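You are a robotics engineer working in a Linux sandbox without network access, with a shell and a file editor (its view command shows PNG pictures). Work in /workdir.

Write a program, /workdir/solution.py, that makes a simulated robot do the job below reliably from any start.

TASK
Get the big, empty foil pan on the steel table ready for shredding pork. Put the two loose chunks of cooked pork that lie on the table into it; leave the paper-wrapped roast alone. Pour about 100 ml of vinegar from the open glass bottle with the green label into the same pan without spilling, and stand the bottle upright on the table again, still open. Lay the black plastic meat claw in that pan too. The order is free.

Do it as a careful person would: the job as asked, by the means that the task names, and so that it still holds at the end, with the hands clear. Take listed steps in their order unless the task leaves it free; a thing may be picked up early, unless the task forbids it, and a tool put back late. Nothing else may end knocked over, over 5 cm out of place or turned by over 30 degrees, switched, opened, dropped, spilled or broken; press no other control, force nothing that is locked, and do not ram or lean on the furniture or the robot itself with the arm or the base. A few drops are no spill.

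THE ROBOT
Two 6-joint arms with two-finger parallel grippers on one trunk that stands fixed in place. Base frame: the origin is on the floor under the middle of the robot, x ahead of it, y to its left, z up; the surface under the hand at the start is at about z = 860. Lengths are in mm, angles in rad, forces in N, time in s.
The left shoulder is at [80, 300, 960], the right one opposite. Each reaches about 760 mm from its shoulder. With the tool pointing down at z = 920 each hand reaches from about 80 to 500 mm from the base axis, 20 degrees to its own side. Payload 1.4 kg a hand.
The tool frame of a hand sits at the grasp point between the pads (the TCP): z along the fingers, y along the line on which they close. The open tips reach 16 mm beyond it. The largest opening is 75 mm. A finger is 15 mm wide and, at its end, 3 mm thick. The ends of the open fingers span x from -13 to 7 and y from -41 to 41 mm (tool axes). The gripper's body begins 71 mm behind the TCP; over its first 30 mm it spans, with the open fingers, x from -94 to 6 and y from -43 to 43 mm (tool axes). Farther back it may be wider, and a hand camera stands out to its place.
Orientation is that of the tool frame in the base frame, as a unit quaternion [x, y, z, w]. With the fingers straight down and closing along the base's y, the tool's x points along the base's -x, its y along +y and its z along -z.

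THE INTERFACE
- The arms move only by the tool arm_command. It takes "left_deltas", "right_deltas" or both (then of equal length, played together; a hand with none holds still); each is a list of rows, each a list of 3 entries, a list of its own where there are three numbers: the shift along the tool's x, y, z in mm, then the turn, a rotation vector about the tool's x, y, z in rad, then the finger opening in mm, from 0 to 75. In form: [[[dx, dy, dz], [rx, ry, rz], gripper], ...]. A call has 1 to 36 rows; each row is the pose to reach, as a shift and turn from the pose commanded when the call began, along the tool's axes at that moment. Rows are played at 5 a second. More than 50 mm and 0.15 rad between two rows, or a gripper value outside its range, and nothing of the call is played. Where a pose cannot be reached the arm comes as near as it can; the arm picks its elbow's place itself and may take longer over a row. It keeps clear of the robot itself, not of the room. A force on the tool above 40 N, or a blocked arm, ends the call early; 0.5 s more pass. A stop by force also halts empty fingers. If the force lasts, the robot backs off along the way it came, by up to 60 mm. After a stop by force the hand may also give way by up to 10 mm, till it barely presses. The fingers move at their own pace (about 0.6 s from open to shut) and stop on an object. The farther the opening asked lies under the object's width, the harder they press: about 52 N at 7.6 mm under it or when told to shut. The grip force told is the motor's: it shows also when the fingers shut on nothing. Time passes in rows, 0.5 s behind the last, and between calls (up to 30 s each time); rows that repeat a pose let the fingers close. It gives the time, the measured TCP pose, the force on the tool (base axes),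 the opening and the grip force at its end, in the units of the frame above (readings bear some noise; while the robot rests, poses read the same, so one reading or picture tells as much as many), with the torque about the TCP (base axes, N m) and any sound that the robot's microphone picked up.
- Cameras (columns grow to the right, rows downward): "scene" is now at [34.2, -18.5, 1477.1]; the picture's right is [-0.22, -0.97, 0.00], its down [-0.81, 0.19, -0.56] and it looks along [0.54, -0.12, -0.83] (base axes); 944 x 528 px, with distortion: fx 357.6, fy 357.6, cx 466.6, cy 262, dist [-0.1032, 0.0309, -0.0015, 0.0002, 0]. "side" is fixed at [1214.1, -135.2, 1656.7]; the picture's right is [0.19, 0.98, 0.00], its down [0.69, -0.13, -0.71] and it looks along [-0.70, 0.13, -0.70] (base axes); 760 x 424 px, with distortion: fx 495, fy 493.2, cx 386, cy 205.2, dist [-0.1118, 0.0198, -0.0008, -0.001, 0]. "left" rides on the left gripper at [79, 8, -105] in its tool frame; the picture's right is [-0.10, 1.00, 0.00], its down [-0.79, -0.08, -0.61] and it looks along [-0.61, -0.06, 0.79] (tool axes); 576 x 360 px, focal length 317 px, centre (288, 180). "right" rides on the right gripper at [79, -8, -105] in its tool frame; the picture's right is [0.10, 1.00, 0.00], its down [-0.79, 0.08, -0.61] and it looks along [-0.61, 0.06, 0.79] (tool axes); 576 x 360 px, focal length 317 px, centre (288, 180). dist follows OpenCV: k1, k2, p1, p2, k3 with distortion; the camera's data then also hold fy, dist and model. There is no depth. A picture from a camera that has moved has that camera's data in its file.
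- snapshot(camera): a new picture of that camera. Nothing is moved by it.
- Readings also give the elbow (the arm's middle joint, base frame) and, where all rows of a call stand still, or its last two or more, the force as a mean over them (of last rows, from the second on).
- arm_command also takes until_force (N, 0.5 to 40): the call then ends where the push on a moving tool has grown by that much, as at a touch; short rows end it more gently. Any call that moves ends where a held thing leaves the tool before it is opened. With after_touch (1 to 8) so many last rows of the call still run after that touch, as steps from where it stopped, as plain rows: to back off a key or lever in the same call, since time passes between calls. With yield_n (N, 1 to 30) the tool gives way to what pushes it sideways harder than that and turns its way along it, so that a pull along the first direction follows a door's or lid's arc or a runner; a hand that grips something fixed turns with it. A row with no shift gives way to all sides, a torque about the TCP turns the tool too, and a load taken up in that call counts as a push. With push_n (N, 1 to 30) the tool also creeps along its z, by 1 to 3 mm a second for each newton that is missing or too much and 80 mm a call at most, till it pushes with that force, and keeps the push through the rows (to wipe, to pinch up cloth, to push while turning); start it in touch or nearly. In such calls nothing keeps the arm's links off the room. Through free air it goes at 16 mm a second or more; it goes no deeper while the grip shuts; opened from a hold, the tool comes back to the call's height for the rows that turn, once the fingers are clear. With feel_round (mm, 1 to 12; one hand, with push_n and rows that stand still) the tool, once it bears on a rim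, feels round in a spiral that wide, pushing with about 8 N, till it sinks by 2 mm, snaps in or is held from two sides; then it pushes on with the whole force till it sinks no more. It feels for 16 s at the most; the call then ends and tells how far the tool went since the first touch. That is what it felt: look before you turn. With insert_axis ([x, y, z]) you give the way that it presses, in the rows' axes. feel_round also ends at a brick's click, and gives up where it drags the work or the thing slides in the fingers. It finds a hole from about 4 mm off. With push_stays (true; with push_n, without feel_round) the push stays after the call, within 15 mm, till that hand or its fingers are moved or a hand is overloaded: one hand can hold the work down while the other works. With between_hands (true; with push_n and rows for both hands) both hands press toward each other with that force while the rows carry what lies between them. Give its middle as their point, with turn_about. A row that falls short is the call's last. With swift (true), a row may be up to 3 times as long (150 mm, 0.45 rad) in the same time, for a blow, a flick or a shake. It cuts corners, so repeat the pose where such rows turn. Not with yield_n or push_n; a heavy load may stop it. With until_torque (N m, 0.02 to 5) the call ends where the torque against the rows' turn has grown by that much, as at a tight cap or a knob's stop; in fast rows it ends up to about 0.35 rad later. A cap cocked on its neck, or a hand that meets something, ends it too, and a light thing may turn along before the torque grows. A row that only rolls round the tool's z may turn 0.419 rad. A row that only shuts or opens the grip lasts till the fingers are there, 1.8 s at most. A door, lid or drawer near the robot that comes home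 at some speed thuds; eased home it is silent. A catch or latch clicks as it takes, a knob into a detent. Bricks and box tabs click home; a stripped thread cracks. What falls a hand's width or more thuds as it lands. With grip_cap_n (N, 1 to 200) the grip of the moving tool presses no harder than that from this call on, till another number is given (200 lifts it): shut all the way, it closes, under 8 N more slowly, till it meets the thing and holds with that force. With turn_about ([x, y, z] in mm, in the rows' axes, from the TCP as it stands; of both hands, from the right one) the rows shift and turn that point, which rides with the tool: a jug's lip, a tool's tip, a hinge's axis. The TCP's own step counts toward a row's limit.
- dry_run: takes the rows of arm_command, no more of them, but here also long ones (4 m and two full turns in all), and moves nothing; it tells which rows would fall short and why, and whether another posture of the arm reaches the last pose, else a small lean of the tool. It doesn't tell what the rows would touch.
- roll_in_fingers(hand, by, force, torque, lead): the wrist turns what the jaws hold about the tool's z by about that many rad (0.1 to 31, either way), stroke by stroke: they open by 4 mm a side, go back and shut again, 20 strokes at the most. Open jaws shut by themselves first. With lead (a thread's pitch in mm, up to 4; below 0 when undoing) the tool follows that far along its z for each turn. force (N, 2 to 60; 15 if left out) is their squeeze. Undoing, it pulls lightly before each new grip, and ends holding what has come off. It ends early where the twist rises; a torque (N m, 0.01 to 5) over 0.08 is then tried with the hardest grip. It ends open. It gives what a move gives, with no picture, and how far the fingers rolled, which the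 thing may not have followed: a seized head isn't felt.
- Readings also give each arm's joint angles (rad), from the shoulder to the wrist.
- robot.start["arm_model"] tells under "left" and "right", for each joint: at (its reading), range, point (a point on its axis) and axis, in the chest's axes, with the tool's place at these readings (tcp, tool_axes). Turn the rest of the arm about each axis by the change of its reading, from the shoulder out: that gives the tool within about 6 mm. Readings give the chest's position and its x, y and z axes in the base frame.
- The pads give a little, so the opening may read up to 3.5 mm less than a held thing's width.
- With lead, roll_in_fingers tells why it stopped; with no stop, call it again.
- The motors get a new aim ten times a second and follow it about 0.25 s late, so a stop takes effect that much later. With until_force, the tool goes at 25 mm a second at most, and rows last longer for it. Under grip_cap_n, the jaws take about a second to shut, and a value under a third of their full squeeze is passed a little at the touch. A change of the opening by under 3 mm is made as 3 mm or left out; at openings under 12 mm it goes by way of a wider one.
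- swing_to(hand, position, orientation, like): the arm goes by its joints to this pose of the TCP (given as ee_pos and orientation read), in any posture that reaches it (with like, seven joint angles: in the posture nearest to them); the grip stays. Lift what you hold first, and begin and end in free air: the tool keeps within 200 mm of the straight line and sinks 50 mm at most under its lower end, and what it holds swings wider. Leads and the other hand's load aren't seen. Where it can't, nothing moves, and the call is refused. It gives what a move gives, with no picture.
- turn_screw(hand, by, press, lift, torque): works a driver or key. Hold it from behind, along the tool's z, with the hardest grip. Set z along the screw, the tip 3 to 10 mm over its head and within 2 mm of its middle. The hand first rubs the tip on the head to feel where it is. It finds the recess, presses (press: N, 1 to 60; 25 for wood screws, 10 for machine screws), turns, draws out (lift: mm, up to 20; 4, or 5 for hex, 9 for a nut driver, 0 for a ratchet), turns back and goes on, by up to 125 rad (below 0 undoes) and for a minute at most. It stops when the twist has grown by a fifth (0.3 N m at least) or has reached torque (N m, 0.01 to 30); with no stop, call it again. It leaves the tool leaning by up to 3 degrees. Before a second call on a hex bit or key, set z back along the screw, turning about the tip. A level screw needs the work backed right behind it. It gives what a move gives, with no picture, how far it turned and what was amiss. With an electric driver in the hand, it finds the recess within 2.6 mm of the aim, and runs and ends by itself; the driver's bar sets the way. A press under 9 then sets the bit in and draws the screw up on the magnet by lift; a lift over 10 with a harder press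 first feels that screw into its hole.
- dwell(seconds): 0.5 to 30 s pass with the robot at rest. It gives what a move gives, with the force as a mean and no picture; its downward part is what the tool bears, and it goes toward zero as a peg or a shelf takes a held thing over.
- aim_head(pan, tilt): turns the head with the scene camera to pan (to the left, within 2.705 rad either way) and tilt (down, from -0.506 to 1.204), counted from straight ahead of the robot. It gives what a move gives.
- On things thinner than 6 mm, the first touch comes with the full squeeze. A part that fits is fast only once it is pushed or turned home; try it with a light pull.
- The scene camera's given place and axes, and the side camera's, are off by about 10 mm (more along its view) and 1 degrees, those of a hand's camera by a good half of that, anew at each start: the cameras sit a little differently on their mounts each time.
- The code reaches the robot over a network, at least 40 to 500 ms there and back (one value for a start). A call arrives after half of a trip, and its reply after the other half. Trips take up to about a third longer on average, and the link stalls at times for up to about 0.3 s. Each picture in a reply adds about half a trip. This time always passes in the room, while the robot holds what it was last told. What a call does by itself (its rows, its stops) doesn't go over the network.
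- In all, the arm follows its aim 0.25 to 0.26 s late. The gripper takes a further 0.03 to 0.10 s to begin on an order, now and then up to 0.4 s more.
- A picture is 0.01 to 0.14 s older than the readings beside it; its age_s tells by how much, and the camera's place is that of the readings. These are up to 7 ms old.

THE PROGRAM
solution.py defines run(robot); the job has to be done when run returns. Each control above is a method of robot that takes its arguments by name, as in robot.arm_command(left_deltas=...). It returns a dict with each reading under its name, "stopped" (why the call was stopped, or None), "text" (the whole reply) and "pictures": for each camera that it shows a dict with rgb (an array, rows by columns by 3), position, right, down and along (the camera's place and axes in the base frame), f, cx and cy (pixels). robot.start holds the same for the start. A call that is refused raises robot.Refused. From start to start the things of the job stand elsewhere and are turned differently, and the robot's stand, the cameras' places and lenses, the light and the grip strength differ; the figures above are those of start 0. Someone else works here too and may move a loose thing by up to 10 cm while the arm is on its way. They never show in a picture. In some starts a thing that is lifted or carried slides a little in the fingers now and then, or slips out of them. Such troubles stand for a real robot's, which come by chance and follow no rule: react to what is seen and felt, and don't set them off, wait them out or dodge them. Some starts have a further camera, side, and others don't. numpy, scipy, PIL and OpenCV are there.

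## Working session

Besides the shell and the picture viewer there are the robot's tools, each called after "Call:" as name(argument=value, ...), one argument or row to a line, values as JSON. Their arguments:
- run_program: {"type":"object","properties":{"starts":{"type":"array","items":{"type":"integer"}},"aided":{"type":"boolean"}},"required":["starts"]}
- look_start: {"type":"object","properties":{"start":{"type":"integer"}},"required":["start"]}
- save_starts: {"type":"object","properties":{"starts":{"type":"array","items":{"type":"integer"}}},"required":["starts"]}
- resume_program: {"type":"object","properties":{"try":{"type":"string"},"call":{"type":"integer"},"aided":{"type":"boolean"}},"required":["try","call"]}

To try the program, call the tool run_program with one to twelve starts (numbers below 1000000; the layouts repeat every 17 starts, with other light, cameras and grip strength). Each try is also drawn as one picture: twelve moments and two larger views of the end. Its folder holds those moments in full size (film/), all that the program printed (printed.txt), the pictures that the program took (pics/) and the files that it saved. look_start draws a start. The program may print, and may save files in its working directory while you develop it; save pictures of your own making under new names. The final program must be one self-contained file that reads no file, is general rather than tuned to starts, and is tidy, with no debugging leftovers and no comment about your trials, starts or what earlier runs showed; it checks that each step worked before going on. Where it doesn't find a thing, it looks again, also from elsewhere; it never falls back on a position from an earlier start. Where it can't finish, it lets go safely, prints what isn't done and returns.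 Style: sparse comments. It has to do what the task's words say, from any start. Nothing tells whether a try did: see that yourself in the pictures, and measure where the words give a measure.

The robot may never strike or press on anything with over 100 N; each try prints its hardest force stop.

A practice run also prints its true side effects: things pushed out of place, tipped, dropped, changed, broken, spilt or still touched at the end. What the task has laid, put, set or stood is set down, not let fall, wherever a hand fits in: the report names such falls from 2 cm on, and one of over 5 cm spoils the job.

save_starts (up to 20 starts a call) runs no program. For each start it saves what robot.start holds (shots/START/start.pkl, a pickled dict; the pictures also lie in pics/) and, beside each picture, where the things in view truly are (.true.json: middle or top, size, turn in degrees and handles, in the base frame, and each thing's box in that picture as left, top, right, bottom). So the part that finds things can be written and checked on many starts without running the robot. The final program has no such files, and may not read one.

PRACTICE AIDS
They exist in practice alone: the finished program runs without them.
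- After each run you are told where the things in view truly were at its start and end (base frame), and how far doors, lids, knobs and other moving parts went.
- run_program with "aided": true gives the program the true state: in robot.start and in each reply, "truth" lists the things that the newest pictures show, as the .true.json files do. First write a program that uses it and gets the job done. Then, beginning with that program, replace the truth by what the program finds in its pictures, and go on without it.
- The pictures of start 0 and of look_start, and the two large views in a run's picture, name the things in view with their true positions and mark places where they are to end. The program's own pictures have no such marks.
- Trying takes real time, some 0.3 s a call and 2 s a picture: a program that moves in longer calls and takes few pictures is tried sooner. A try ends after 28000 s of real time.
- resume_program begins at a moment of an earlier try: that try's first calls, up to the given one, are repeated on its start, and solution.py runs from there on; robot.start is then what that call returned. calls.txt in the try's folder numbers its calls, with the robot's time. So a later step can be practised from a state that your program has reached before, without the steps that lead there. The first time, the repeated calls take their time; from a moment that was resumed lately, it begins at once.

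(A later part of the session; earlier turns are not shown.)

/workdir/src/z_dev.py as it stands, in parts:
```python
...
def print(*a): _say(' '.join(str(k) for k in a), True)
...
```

Call:
run_program(
  starts=[70001,70002,70003,70004,70005,70006,70007,70008,70009,70010,70011,70012],
)

```text
start 70001: the program ran to its end; ended at 336 s after 169 calls; force stops 0; side effects: none; picture: runs/033_start70001/film.png
truly, at the start (base frame, mm): piece of pork middle [436.0, -360.0, 885.0], turned 0.0 degrees; big foil pan middle [630.0, -110.0, 900.0], turned 0.0 degrees; piece of pork middle [432.0, -480.0, 887.0], turned 0.0 degrees; condiment bottle middle [550.0, 180.0, 976.0], turned 0.0 degrees; carving table top [800.0, 150.0, 860.0], turned 0.0 degrees; meat claw middle [632.0, -366.0, 871.0], turned 8.0 degrees; lid middle [420.0, 150.0, 869.0], turned 0.0 degrees; middle table drawer middle [511.0, 150.0, 719.0], slid to 0.0 (shut 0.0, open 380.0); right table drawer middle [511.0, -540.0, 719.0], slid to 0.0 (shut 0.0, open 380.0); kitchen scale tare button middle [614.0, -625.0, 879.0], slid to -0.0 (shut 0.0, open 2.0)
truly, at the end (base frame, mm): piece of pork middle [495.0, -66.0, 889.0], turned -1.0 degrees; big foil pan middle [627.0, -110.0, 900.0], turned 0.0 degrees; piece of pork middle [486.0, -167.0, 891.0], turned 90.0 degrees; condiment bottle middle [546.0, 190.0, 977.0], turned 7.0 degrees; carving table top [800.0, 150.0, 860.0], turned 0.0 degrees; meat claw middle [623.0, -113.0, 875.0], turned 3.0 degrees; lid middle [420.0, 150.0, 869.0], turned 0.0 degrees; right table drawer middle [511.0, -540.0, 719.0], slid to 0.0 (shut 0.0, open 380.0)
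truly, parts that move: middle table drawer slides from 0 (shut) to 380 (open) mm: 0 at the start, 0 to 0 on the way, 0 at the end; right table drawer slides from 0 (shut) to 380 (open) mm: 0 at the start, 0 to 0 on the way, 0 at the end; kitchen scale tare button slides from 0 (shut) to 2 (open) mm: -0 at the start, -0 to -0 on the way, -0 at the end
Setback: stopped in row 9 (right hand): the held thing left the tool; the commanded pose is now the measured one
Done, with 104 ml of vinegar.

start 70002: the program ran to its end; ended at 340 s after 160 calls; force stops 0; side effects: none; picture: runs/033_start70002/film.png
truly, at the start (base frame, mm): piece of pork middle [436.0, -160.0, 885.0], turned 0.0 degrees; big foil pan middle [630.0, 90.0, 900.0], turned 0.0 degrees; piece of pork middle [432.0, -280.0, 887.0], turned 0.0 degrees; condiment bottle middle [550.0, 380.0, 976.0], turned 0.0 degrees; carving table top [800.0, 350.0, 860.0], turned 0.0 degrees; meat claw middle [632.0, -166.0, 871.0], turned 8.0 degrees; lid middle [420.0, 350.0, 869.0], turned 0.0 degrees; middle table drawer middle [511.0, 350.0, 719.0], slid to 0.0 (shut 0.0, open 380.0); right table drawer middle [511.0, -340.0, 719.0], slid to 0.0 (shut 0.0, open 380.0); kitchen scale middle [700.0, -370.0, 869.0], turned -90.0 degrees
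truly, at the end (base frame, mm): piece of pork middle [491.0, 128.0, 889.0], turned 73.0 degrees; big foil pan middle [629.0, 89.0, 900.0], turned 0.0 degrees; piece of pork middle [534.0, 31.0, 891.0], turned 16.0 degrees; condiment bottle middle [553.0, 382.0, 976.0], turned 1.0 degrees; carving table top [800.0, 350.0, 860.0], turned 0.0 degrees; meat claw middle [638.0, 110.0, 875.0], turned 25.0 degrees; lid middle [420.0, 350.0, 869.0], turned 0.0 degrees; kitchen scale tare button middle [614.0, -425.0, 879.0], slid to -0.0 (shut 0.0, open 2.0)
truly, parts that move: middle table drawer slides from 0 (shut) to 380 (open) mm: 0 at the start, 0 to 0 on the way, 0 at the end; right table drawer slides from 0 (shut) to 380 (open) mm: 0 at the start, 0 to 0 on the way, 0 at the end; kitchen scale tare button slides from 0 (shut) to 2 (open) mm: -0 at the start, -0 to -0 on the way, -0 at the end
Done, with 98 ml of vinegar.

start 70003: the program ran to its end; ended at 296 s after 161 calls; force stops 0; side effects: none; picture: runs/033_start70003/film.png
truly, at the start (base frame, mm): piece of pork middle [436.0, -260.0, 885.0], turned 0.0 degrees; big foil pan middle [630.0, -10.0, 900.0], turned 0.0 degrees; piece of pork middle [432.0, -380.0, 887.0], turned 0.0 degrees; condiment bottle middle [550.0, 280.0, 976.0], turned 0.0 degrees; carving table top [800.0, 250.0, 860.0], turned 0.0 degrees; meat claw middle [632.0, -266.0, 871.0], turned 8.0 degrees; lid middle [420.0, 250.0, 869.0], turned 0.0 degrees; middle table drawer middle [511.0, 250.0, 719.0], slid to 0.0 (shut 0.0, open 380.0); right table drawer middle [511.0, -440.0, 719.0], slid to 0.0 (shut 0.0, open 380.0); kitchen scale middle [700.0, -470.0, 869.0], turned -90.0 degrees
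truly, at the end (base frame, mm): piece of pork middle [469.0, 50.0, 889.0], turned 91.0 degrees; big foil pan middle [631.0, -8.0, 900.0], turned 0.0 degrees; piece of pork middle [485.0, -44.0, 891.0], turned 132.0 degrees; condiment bottle middle [551.0, 279.0, 976.0], turned 0.0 degrees; carving table top [800.0, 250.0, 860.0], turned 0.0 degrees; meat claw middle [621.0, -19.0, 875.0], turned 3.0 degrees; lid middle [420.0, 250.0, 869.0], turned 0.0 degrees; right table drawer middle [511.0, -440.0, 719.0], slid to 0.0 (shut 0.0, open 380.0); kitchen scale tare button middle [614.0, -525.0, 879.0], slid to -0.0 (shut 0.0, open 2.0)
truly, parts that move: middle table drawer slides from 0 (shut) to 380 (open) mm: 0 at the start, 0 to 0 on the way, 0 at the end; right table drawer slides from 0 (shut) to 380 (open) mm: 0 at the start, 0 to 0 on the way, 0 at the end; kitchen scale tare button slides from 0 (shut) to 2 (open) mm: -0 at the start, -0 to -0 on the way, -0 at the end
Setback: the pork is not where it was
Done, with 95 ml of vinegar.

start 70004: the program ran to its end; ended at 304 s after 157 calls; force stops 0; side effects: none; picture: runs/033_start70004/film.png
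truly, at the start (base frame, mm): piece of pork middle [436.0, -260.0, 885.0], turned 0.0 degrees; big foil pan middle [630.0, -10.0, 900.0], turned 0.0 degrees; piece of pork middle [432.0, -380.0, 887.0], turned 0.0 degrees; condiment bottle middle [550.0, 280.0, 976.0], turned 0.0 degrees; carving table top [800.0, 250.0, 860.0], turned 0.0 degrees; meat claw middle [632.0, -266.0, 871.0], turned 8.0 degrees; lid middle [420.0, 250.0, 869.0], turned 0.0 degrees; middle table drawer middle [511.0, 250.0, 719.0], slid to 0.0 (shut 0.0, open 380.0); right table drawer middle [511.0, -440.0, 719.0], slid to 0.0 (shut 0.0, open 380.0); kitchen scale tare button middle [614.0, -525.0, 879.0], slid to -0.0 (shut 0.0, open 2.0); kitchen scale middle [700.0, -470.0, 869.0], turned -90.0 degrees
truly, at the end (base frame, mm): piece of pork middle [481.0, 45.0, 889.0], turned 79.0 degrees; big foil pan middle [628.0, -10.0, 900.0], turned 0.0 degrees; piece of pork middle [480.0, -56.0, 891.0], turned 136.0 degrees; condiment bottle middle [554.0, 274.0, 976.0], turned -8.0 degrees; carving table top [800.0, 250.0, 860.0], turned 0.0 degrees; meat claw middle [619.0, -20.0, 875.0], turned 6.0 degrees; lid middle [420.0, 250.0, 869.0], turned 0.0 degrees; right table drawer middle [511.0, -440.0, 719.0], slid to 0.0 (shut 0.0, open 380.0); kitchen scale tare button middle [614.0, -525.0, 879.0], slid to -0.0 (shut 0.0, open 2.0)
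truly, parts that move: middle table drawer slides from 0 (shut) to 380 (open) mm: 0 at the start, 0 to 0 on the way, 0 at the end; right table drawer slides from 0 (shut) to 380 (open) mm: 0 at the start, 0 to 0 on the way, 0 at the end; kitchen scale tare button slides from 0 (shut) to 2 (open) mm: -0 at the start, -0 to -0 on the way, -0 at the end
Done, with 101 ml of vinegar.

start 70005: the program ran to its end; ended at 348 s after 154 calls; force stops 0; side effects: none; picture: runs/033_start70005/film.png
truly, at the start (base frame, mm): piece of pork middle [436.0, -260.0, 885.0], turned 0.0 degrees; big foil pan middle [630.0, -10.0, 900.0], turned 0.0 degrees; piece of pork middle [432.0, -380.0, 887.0], turned 0.0 degrees; condiment bottle middle [550.0, 280.0, 976.0], turned 0.0 degrees; carving table top [800.0, 250.0, 860.0], turned 0.0 degrees; meat claw middle [632.0, -266.0, 871.0], turned 8.0 degrees; lid middle [420.0, 250.0, 869.0], turned 0.0 degrees; middle table drawer middle [511.0, 250.0, 719.0], slid to 0.0 (shut 0.0, open 380.0); right table drawer middle [511.0, -440.0, 719.0], slid to 0.0 (shut 0.0, open 380.0); kitchen scale middle [700.0, -470.0, 869.0], turned -90.0 degrees
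truly, at the end (base frame, mm): piece of pork middle [481.0, 26.0, 889.0], turned 94.0 degrees; big foil pan middle [627.0, -9.0, 900.0], turned 0.0 degrees; piece of pork middle [491.0, -92.0, 891.0], turned 104.0 degrees; condiment bottle middle [548.0, 283.0, 976.0], turned -7.0 degrees; carving table top [800.0, 250.0, 860.0], turned 0.0 degrees; meat claw middle [622.0, -36.0, 875.0], turned 5.0 degrees; lid middle [420.0, 250.0, 869.0], turned 0.0 degrees; right table drawer middle [511.0, -440.0, 719.0], slid to 0.0 (shut 0.0, open 380.0); kitchen scale tare button middle [614.0, -525.0, 879.0], slid to -0.0 (shut 0.0, open 2.0)
truly, parts that move: middle table drawer slides from 0 (shut) to 380 (open) mm: 0 at the start, 0 to 0 on the way, 0 at the end; right table drawer slides from 0 (shut) to 380 (open) mm: 0 at the start, 0 to 0 on the way, 0 at the end; kitchen scale tare button slides from 0 (shut) to 2 (open) mm: -0 at the start, -0 to -0 on the way, -0 at the end
Done, with 105 ml of vinegar.

start 70006: the program ran to its end; ended at 435 s after 211 calls; force stops 0; side effects: none; picture: runs/033_start70006/film.png
truly, at the start (base frame, mm): piece of pork middle [436.0, -260.0, 885.0], turned 0.0 degrees; big foil pan middle [630.0, -10.0, 900.0], turned 0.0 degrees; piece of pork middle [432.0, -380.0, 887.0], turned 0.0 degrees; condiment bottle middle [550.0, 280.0, 976.0], turned 0.0 degrees; carving table top [800.0, 250.0, 860.0], turned 0.0 degrees; meat claw middle [632.0, -266.0, 871.0], turned 8.0 degrees; lid middle [420.0, 250.0, 869.0], turned 0.0 degrees; middle table drawer middle [511.0, 250.0, 719.0], slid to 0.0 (shut 0.0, open 380.0); right table drawer middle [511.0, -440.0, 719.0], slid to 0.0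 (shut 0.0, open 380.0); kitchen scale tare button middle [614.0, -525.0, 879.0], slid to -0.0 (shut 0.0, open 2.0); kitchen scale middle [700.0, -470.0, 869.0], turned -90.0 degrees
truly, at the end (base frame, mm): piece of pork middle [487.0, -68.0, 889.0], turned 5.0 degrees; big foil pan middle [630.0, -10.0, 900.0], turned 0.0 degrees; piece of pork middle [466.0, 28.0, 891.0], turned 98.0 degrees; condiment bottle middle [540.0, 289.0, 976.0], turned -4.0 degrees; carving table top [800.0, 250.0, 860.0], turned 0.0 degrees; meat claw middle [614.0, -26.0, 875.0], turned 17.0 degrees; lid middle [420.0, 250.0, 869.0], turned 0.0 degrees; right table drawer middle [511.0, -440.0, 719.0], slid to 0.0 (shut 0.0, open 380.0); kitchen scale tare button middle [614.0, -525.0, 879.0], slid to -0.0 (shut 0.0, open 2.0)
truly, parts that move: middle table drawer slides from 0 (shut) to 380 (open) mm: 0 at the start, 0 to 0 on the way, 0 at the end; right table drawer slides from 0 (shut) to 380 (open) mm: 0 at the start, 0 to 0 on the way, 0 at the end; kitchen scale tare button slides from 0 (shut) to 2 (open) mm: -0 at the start, -0 to -0 on the way, -0 at the end
Setback: stopped in row 9 (right hand): the held thing left the tool; the commanded pose is now the measured one
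Setback: stopped in row 6 (left hand): the held thing left the tool; the commanded pose is now the measured one
Done, with 98 ml of vinegar.

start 70007: the program ran to its end; ended at 330 s after 150 calls; force stops 0; side effects: none; picture: runs/033_start70007/film.png
truly, at the start (base frame, mm): piece of pork middle [436.0, -260.0, 885.0], turned 0.0 degrees; big foil pan middle [630.0, -10.0, 900.0], turned 0.0 degrees; piece of pork middle [432.0, -380.0, 887.0], turned 0.0 degrees; condiment bottle middle [550.0, 280.0, 976.0], turned 0.0 degrees; carving table top [800.0, 250.0, 860.0], turned 0.0 degrees; meat claw middle [632.0, -266.0, 871.0], turned 8.0 degrees; lid middle [420.0, 250.0, 869.0], turned 0.0 degrees; middle table drawer middle [511.0, 250.0, 719.0], slid to 0.0 (shut 0.0, open 380.0); right table drawer middle [511.0, -440.0, 719.0], slid to 0.0 (shut 0.0, open 380.0); kitchen scale middle [700.0, -470.0, 869.0], turned -90.0 degrees
truly, at the end (base frame, mm): piece of pork middle [492.0, -80.0, 889.0], turned -66.0 degrees; big foil pan middle [627.0, -9.0, 900.0], turned 0.0 degrees; piece of pork middle [484.0, 26.0, 891.0], turned 91.0 degrees; condiment bottle middle [551.0, 280.0, 977.0], turned 1.0 degrees; carving table top [800.0, 250.0, 860.0], turned 0.0 degrees; meat claw middle [612.0, -28.0, 875.0], turned 6.0 degrees; lid middle [420.0, 250.0, 869.0], turned 0.0 degrees; right table drawer middle [511.0, -440.0, 719.0], slid to 0.0 (shut 0.0, open 380.0); kitchen scale tare button middle [614.0, -525.0, 879.0], slid to -0.0 (shut 0.0, open 2.0)
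truly, parts that move: middle table drawer slides from 0 (shut) to 380 (open) mm: 0 at the start, 0 to 0 on the way, 0 at the end; right table drawer slides from 0 (shut) to 380 (open) mm: 0 at the start, 0 to 0 on the way, 0 at the end; kitchen scale tare button slides from 0 (shut) to 2 (open) mm: -0 at the start, -0 to -0 on the way, -0 at the end
Done, with 96 ml of vinegar.

start 70008: the program ran to its end; ended at 281 s after 152 calls; force stops 0; side effects: none; picture: runs/033_start70008/film.png
truly, at the start (base frame, mm): piece of pork middle [436.0, -260.0, 885.0], turned 0.0 degrees; big foil pan middle [630.0, -10.0, 900.0], turned 0.0 degrees; piece of pork middle [432.0, -380.0, 887.0], turned 0.0 degrees; condiment bottle middle [550.0, 280.0, 976.0], turned 0.0 degrees; carving table top [800.0, 250.0, 860.0], turned 0.0 degrees; meat claw middle [632.0, -266.0, 871.0], turned 8.0 degrees; lid middle [420.0, 250.0, 869.0], turned 0.0 degrees; middle table drawer middle [511.0, 250.0, 719.0], slid to 0.0 (shut 0.0, open 380.0); right table drawer middle [511.0, -440.0, 719.0], slid to 0.0 (shut 0.0, open 380.0); kitchen scale tare button middle [614.0, -525.0, 879.0], slid to -0.0 (shut 0.0, open 2.0); kitchen scale middle [700.0, -470.0, 869.0], turned -90.0 degrees
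truly, at the end (base frame, mm): piece of pork middle [494.0, 40.0, 889.0], turned 72.0 degrees; big foil pan middle [629.0, -10.0, 900.0], turned 0.0 degrees; piece of pork middle [475.0, -79.0, 891.0], turned 85.0 degrees; condiment bottle middle [550.0, 282.0, 976.0], turned 0.0 degrees; carving table top [800.0, 250.0, 860.0], turned 0.0 degrees; meat claw middle [623.0, -49.0, 875.0], turned 0.0 degrees; lid middle [420.0, 250.0, 869.0], turned 0.0 degrees; right table drawer middle [511.0, -440.0, 719.0], slid to 0.0 (shut 0.0, open 380.0); kitchen scale tare button middle [614.0, -525.0, 879.0], slid to -0.0 (shut 0.0, open 2.0)
truly, parts that move: middle table drawer slides from 0 (shut) to 380 (open) mm: 0 at the start, 0 to 0 on the way, 0 at the end; right table drawer slides from 0 (shut) to 380 (open) mm: 0 at the start, 0 to 0 on the way, 0 at the end; kitchen scale tare button slides from 0 (shut) to 2 (open) mm: -0 at the start, -0 to -0 on the way, -0 at the end
Done, with 100 ml of vinegar.

start 70009: the program ran to its end; ended at 317 s after 170 calls; force stops 0; side effects: none; picture: runs/033_start70009/film.png
truly, at the start (base frame, mm): piece of pork middle [436.0, -260.0, 885.0], turned 0.0 degrees; big foil pan middle [630.0, -10.0, 900.0], turned 0.0 degrees; piece of pork middle [432.0, -380.0, 887.0], turned 0.0 degrees; condiment bottle middle [550.0, 280.0, 976.0], turned 0.0 degrees; carving table top [800.0, 250.0, 860.0], turned 0.0 degrees; meat claw middle [632.0, -266.0, 871.0], turned 8.0 degrees; lid middle [420.0, 250.0, 869.0], turned 0.0 degrees; middle table drawer middle [511.0, 250.0, 719.0], slid to 0.0 (shut 0.0, open 380.0); right table drawer middle [511.0, -440.0, 719.0], slid to 0.0 (shut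 0.0, open 380.0); kitchen scale tare button middle [614.0, -525.0, 879.0], slid to -0.0 (shut 0.0, open 2.0); kitchen scale middle [700.0, -470.0, 869.0], turned -90.0 degrees
truly, at the end (base frame, mm): piece of pork middle [485.0, 52.0, 889.0], turned 73.0 degrees; big foil pan middle [629.0, -10.0, 900.0], turned 0.0 degrees; piece of pork middle [478.0, -61.0, 891.0], turned 97.0 degrees; condiment bottle middle [556.0, 280.0, 977.0], turned -10.0 degrees; carving table top [800.0, 250.0, 860.0], turned 0.0 degrees; meat claw middle [619.0, -13.0, 875.0], turned 8.0 degrees; lid middle [420.0, 250.0, 869.0], turned 0.0 degrees; right table drawer middle [511.0, -440.0, 719.0], slid to 0.0 (shut 0.0, open 380.0); kitchen scale tare button middle [614.0, -525.0, 879.0], slid to -0.0 (shut 0.0, open 2.0)
truly, parts that move: middle table drawer slides from 0 (shut) to 380 (open) mm: 0 at the start, 0 to 0 on the way, 0 at the end; right table drawer slides from 0 (shut) to 380 (open) mm: 0 at the start, 0 to 0 on the way, 0 at the end; kitchen scale tare button slides from 0 (shut) to 2 (open) mm: -0 at the start, -0 to -0 on the way, -0 at the end
Setback: the pork is not where it was
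Done, with 98 ml of vinegar.

start 70010: the program ran to its end; ended at 281 s after 147 calls; force stops 0; side effects: none; picture: runs/033_start70010/film.png
truly, at the start (base frame, mm): piece of pork middle [436.0, -260.0, 885.0], turned 0.0 degrees; big foil pan middle [630.0, -10.0, 900.0], turned 0.0 degrees; piece of pork middle [432.0, -380.0, 887.0], turned 0.0 degrees; condiment bottle middle [550.0, 280.0, 976.0], turned 0.0 degrees; carving table top [800.0, 250.0, 860.0], turned 0.0 degrees; meat claw middle [632.0, -266.0, 871.0], turned 8.0 degrees; lid middle [420.0, 250.0, 869.0], turned 0.0 degrees; middle table drawer middle [511.0, 250.0, 719.0], slid to 0.0 (shut 0.0, open 380.0); right table drawer middle [511.0, -440.0, 719.0], slid to 0.0 (shut 0.0, open 380.0); kitchen scale tare button middle [614.0, -525.0, 879.0], slid to -0.0 (shut 0.0, open 2.0); kitchen scale middle [700.0, -470.0, 869.0], turned -90.0 degrees
truly, at the end (base frame, mm): piece of pork middle [481.0, 41.0, 889.0], turned 78.0 degrees; big foil pan middle [629.0, -9.0, 900.0], turned 0.0 degrees; piece of pork middle [463.0, -82.0, 891.0], turned 83.0 degrees; condiment bottle middle [552.0, 279.0, 976.0], turned 0.0 degrees; carving table top [800.0, 250.0, 860.0], turned 0.0 degrees; meat claw middle [619.0, -31.0, 875.0], turned 2.0 degrees; lid middle [420.0, 250.0, 869.0], turned 0.0 degrees; right table drawer middle [511.0, -440.0, 719.0], slid to 0.0 (shut 0.0, open 380.0); kitchen scale tare button middle [614.0, -525.0, 879.0], slid to -0.0 (shut 0.0, open 2.0)
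truly, parts that move: middle table drawer slides from 0 (shut) to 380 (open) mm: 0 at the start, 0 to 0 on the way, 0 at the end; right table drawer slides from 0 (shut) to 380 (open) mm: 0 at the start, 0 to 0 on the way, 0 at the end; kitchen scale tare button slides from 0 (shut) to 2 (open) mm: -0 at the start, -0 to -0 on the way, -0 at the end
Done, with 95 ml of vinegar.

start 70011: the program ran to its end; ended at 316 s after 151 calls; force stops 0; side effects: none; picture: runs/033_start70011/film.png
truly, at the start (base frame, mm): piece of pork middle [436.0, -160.0, 885.0], turned 0.0 degrees; big foil pan middle [630.0, 90.0, 900.0], turned 0.0 degrees; piece of pork middle [432.0, -280.0, 887.0], turned 0.0 degrees; condiment bottle middle [550.0, 380.0, 976.0], turned 0.0 degrees; carving table top [800.0, 350.0, 860.0], turned 0.0 degrees; meat claw middle [632.0, -166.0, 871.0], turned 8.0 degrees; lid middle [420.0, 350.0, 869.0], turned 0.0 degrees; middle table drawer middle [511.0, 350.0, 719.0], slid to 0.0 (shut 0.0, open 380.0); right table drawer middle [511.0, -340.0, 719.0], slid to 0.0 (shut 0.0, open 380.0); kitchen scale tare button middle [614.0, -425.0, 879.0], slid to -0.0 (shut 0.0, open 2.0); kitchen scale middle [700.0, -370.0, 869.0], turned -90.0 degrees
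truly, at the end (base frame, mm): piece of pork middle [498.0, 38.0, 889.0], turned -57.0 degrees; big foil pan middle [629.0, 89.0, 900.0], turned 0.0 degrees; piece of pork middle [491.0, 125.0, 891.0], turned 101.0 degrees; condiment bottle middle [551.0, 377.0, 976.0], turned 0.0 degrees; carving table top [800.0, 350.0, 860.0], turned 0.0 degrees; meat claw middle [644.0, 106.0, 875.0], turned 24.0 degrees; lid middle [420.0, 350.0, 869.0], turned 0.0 degrees; kitchen scale tare button middle [614.0, -425.0, 879.0], slid to -0.0 (shut 0.0, open 2.0)
truly, parts that move: middle table drawer slides from 0 (shut) to 380 (open) mm: 0 at the start, 0 to 0 on the way, 0 at the end; right table drawer slides from 0 (shut) to 380 (open) mm: 0 at the start, 0 to 0 on the way, 0 at the end; kitchen scale tare button slides from 0 (shut) to 2 (open) mm: -0 at the start, -0 to -0 on the way, -0 at the end
Done, with 98 ml of vinegar.

start 70012: the program ran to its end; ended at 387 s after 221 calls; force stops 0; side effects: none; picture: runs/033_start70012/film.png
truly, at the start (base frame, mm): piece of pork middle [436.0, -260.0, 885.0], turned 0.0 degrees; big foil pan middle [630.0, -10.0, 900.0], turned 0.0 degrees; piece of pork middle [432.0, -380.0, 887.0], turned 0.0 degrees; condiment bottle middle [550.0, 280.0, 976.0], turned 0.0 degrees; carving table top [800.0, 250.0, 860.0], turned 0.0 degrees; meat claw middle [632.0, -266.0, 871.0], turned 8.0 degrees; lid middle [420.0, 250.0, 869.0], turned 0.0 degrees; middle table drawer middle [511.0, 250.0, 719.0], slid to 0.0 (shut 0.0, open 380.0); right table drawer middle [511.0, -440.0, 719.0], slid to 0.0 (shut 0.0, open 380.0); kitchen scale middle [700.0, -470.0, 869.0], turned -90.0 degrees
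truly, at the end (base frame, mm): piece of pork middle [480.0, 36.0, 889.0], turned 163.0 degrees; big foil pan middle [627.0, -11.0, 900.0], turned 0.0 degrees; piece of pork middle [482.0, -58.0, 891.0], turned 134.0 degrees; condiment bottle middle [546.0, 283.0, 976.0], turned -1.0 degrees; carving table top [800.0, 250.0, 860.0], turned 0.0 degrees; meat claw middle [616.0, -16.0, 875.0], turned 5.0 degrees; lid middle [420.0, 250.0, 869.0], turned 0.0 degrees; right table drawer middle [511.0, -440.0, 719.0], slid to 0.0 (shut 0.0, open 380.0); kitchen scale tare button middle [614.0, -525.0, 879.0], slid to -0.0 (shut 0.0, open 2.0)
truly, parts that move: middle table drawer slides from 0 (shut) to 380 (open) mm: 0 at the start, 0 to 0 on the way, 0 at the end; right table drawer slides from 0 (shut) to 380 (open) mm: 0 at the start, 0 to 0 on the way, 0 at the end; kitchen scale tare button slides from 0 (shut) to 2 (open) mm: -0 at the start, -0 to -0 on the way, -0 at the end
Setback: stopped in row 15 (right hand): the held thing left the tool; the commanded pose is now the measured one
Setback: the fingers hold nothing
Done, with 97 ml of vinegar.
```

```bash
cd /workdir/runs && python - <<'EOF'
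import glob
from PIL import Image, ImageDraw
R=sorted(glob.glob('033_*'))
im=Image.new('RGB',(4*400,3*300))
for i,r in enumerate(R):
    f=sorted(glob.glob(r+'/pics/*_scene.png'),key=lambda f:int(f.split('/')[-1].split('_')[0]))[-1]
    t=Image.open(f).convert('RGB').crop((200,110,660,455)).resize((400,300)); ImageDraw.Draw(t).text((4,4),r[9:],fill=(255,255,0))
    im.paste(t,(400*(i%4),300*(i//4)))
im.save('/tmp/ends.png')
EOF
grep -v "snapshot\|aim_head" 033_start70012/calls.txt | wc -l; cmp 033_start70012/solution.py ../solution.py && echo same
```

```text
162
same
```

View /tmp/ends.png

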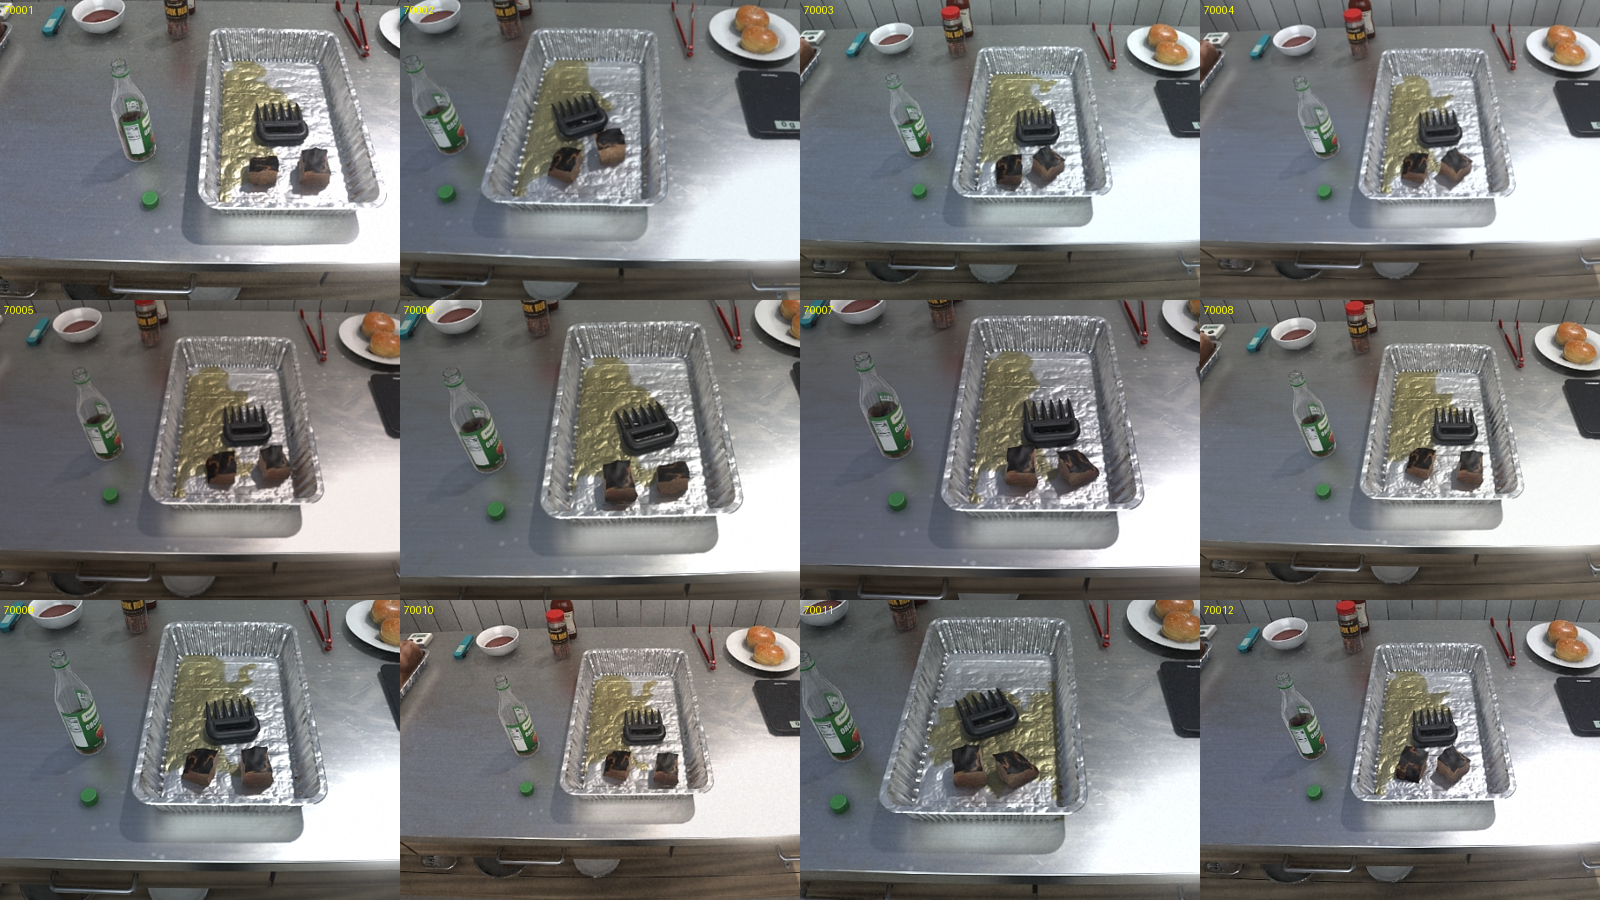

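View /workdir/runs/033_start70006/film.png

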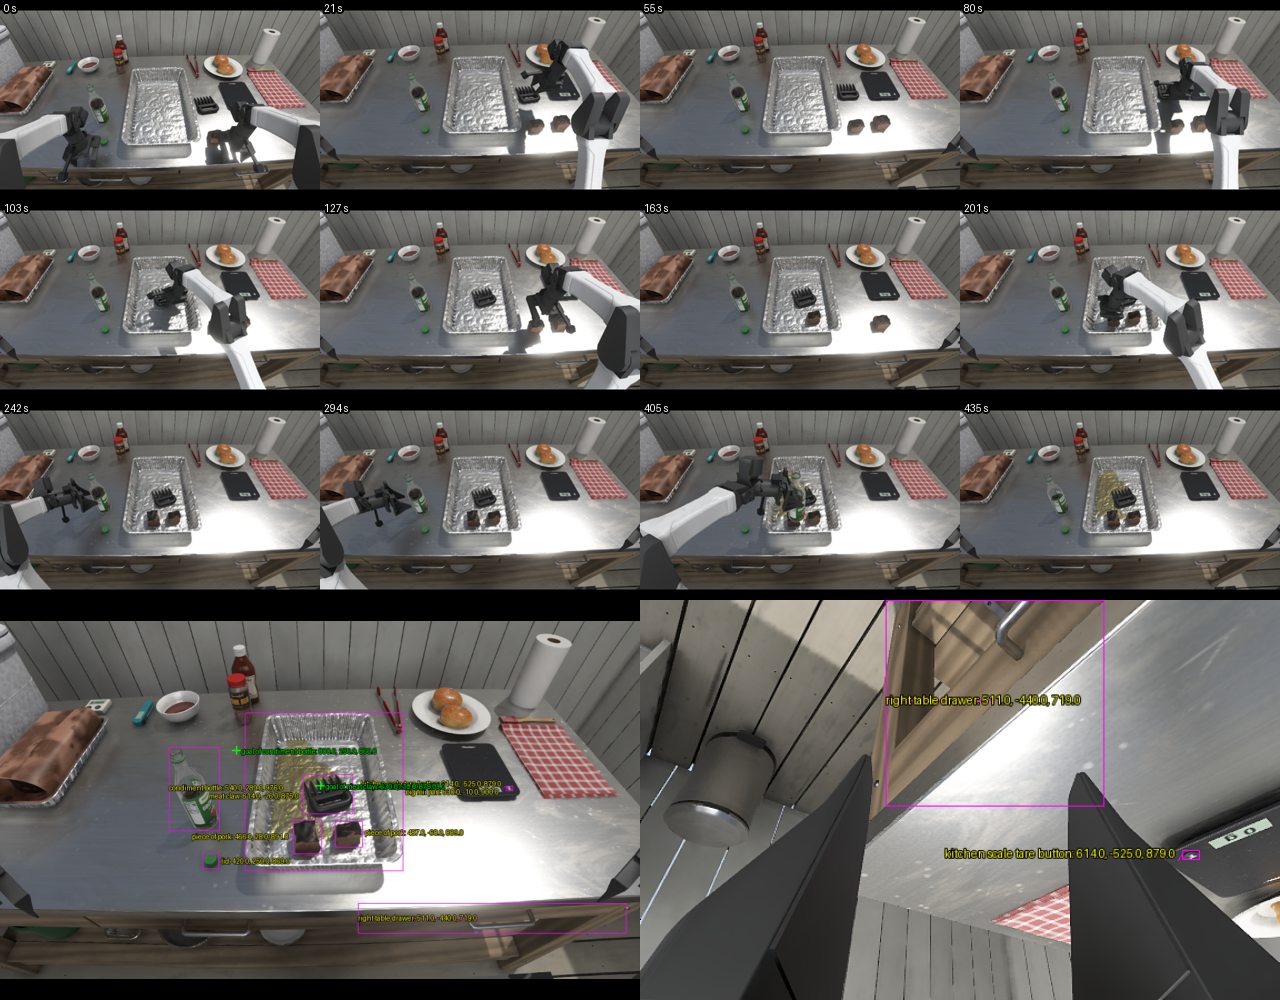

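View /workdir/runs/033_start70012/film.png

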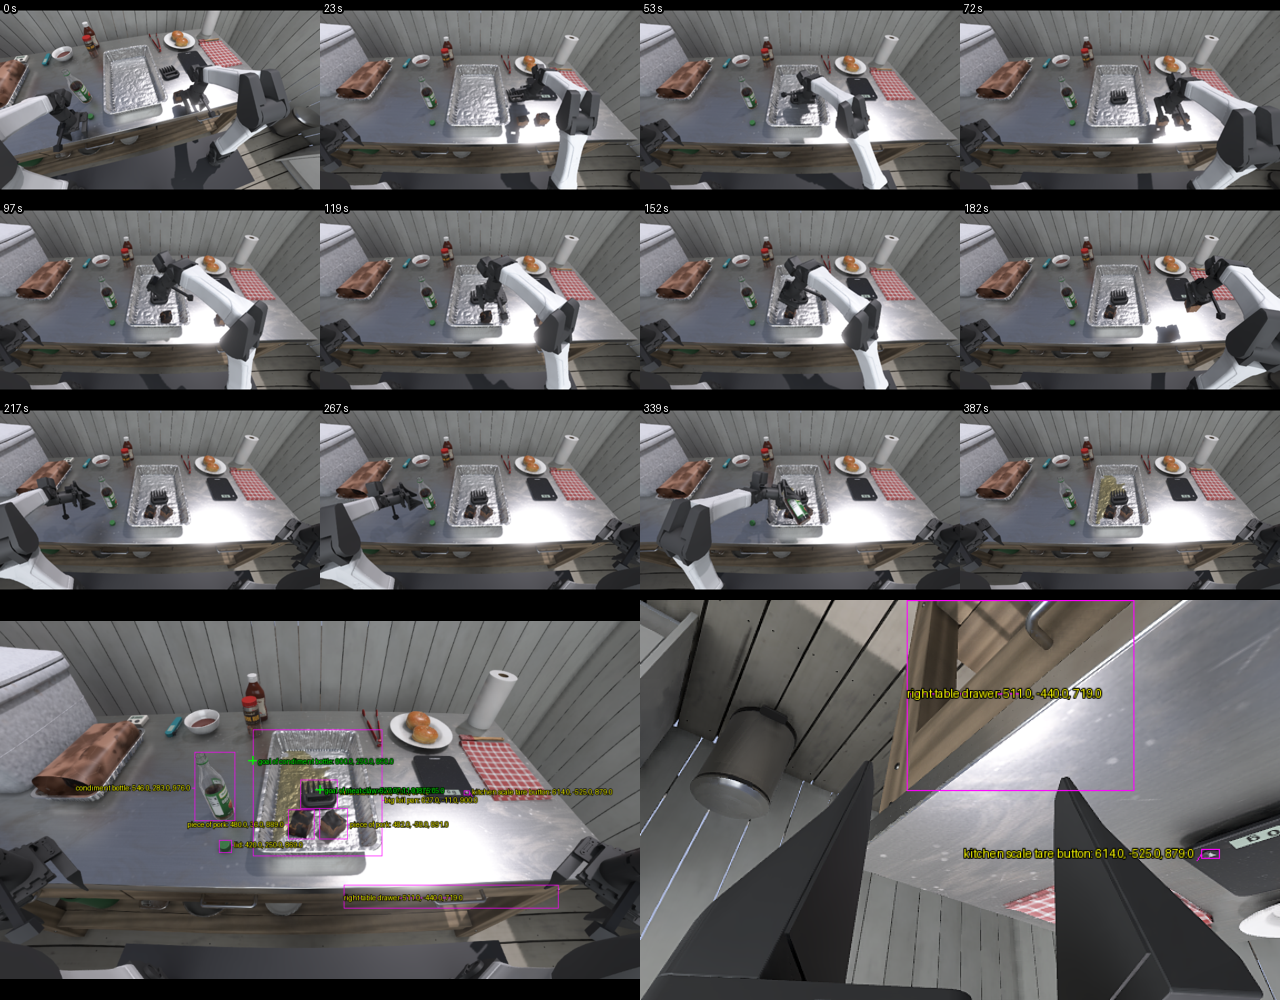

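```bash
cd /workdir/runs && python - <<'EOF'
import glob
from PIL import Image, ImageDraw
key=lambda f:int(f.split('/')[-1].split('_')[0])
im=Image.new('RGB',(4*400,3*250))
for i,s in enumerate((70001,70005,70010)):
    F=sorted(glob.glob('033_start%d/pics/*.png'%s),key=key)
    scenes=[key(f) for f in F if 'scene' in f]; left=[f for f in F if 'left' in f and key(f)>scenes[-2]]
    for j,f in enumerate((left[0],left[-1])):
        t=Image.open(f).convert('RGB').resize((400,250)); ImageDraw.Draw(t).text((4,4),'%d %s'%(s,('before','after')[j]),fill=(255,255,0)); im.paste(t,(400*j,250*i))
S=sorted(glob.glob('033_start70001/pics/*_scene.png'),key=key); print([key(f) for f in S])
for k,f in enumerate(S[1:7]):
    t=Image.open(f).convert('RGB').crop((380,170,780,420)); ImageDraw.Draw(t).text((4,4),'70001 #%d'%key(f),fill=(255,255,0)); im.paste(t,(800+400*(k%2),250*(k//2)))
im.save('/tmp/ends.png')
EOF
```

```text
[0, 10, 37, 61, 73, 92, 103, 118, 129, 161, 202]
```

View /tmp/ends.png

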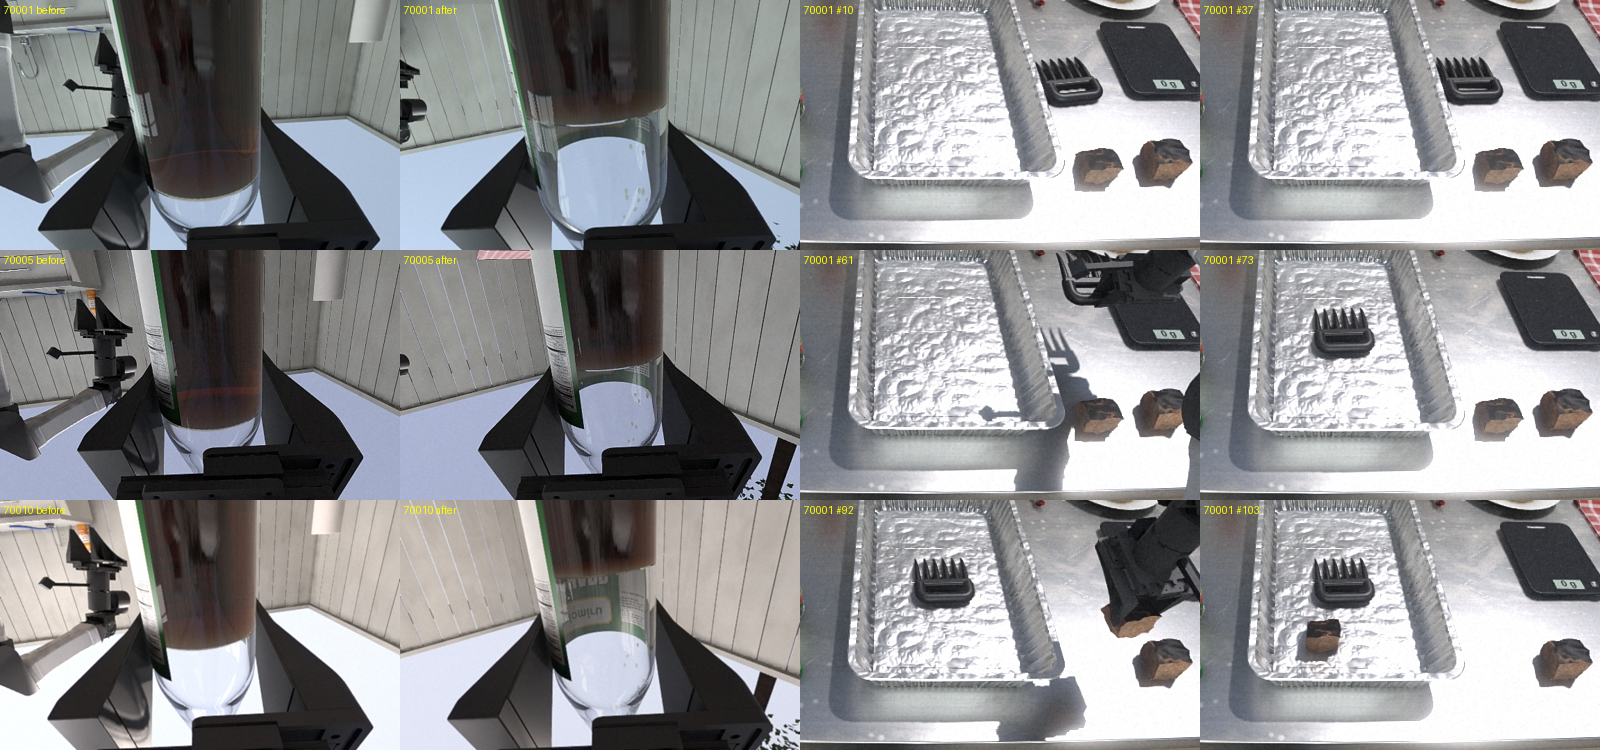

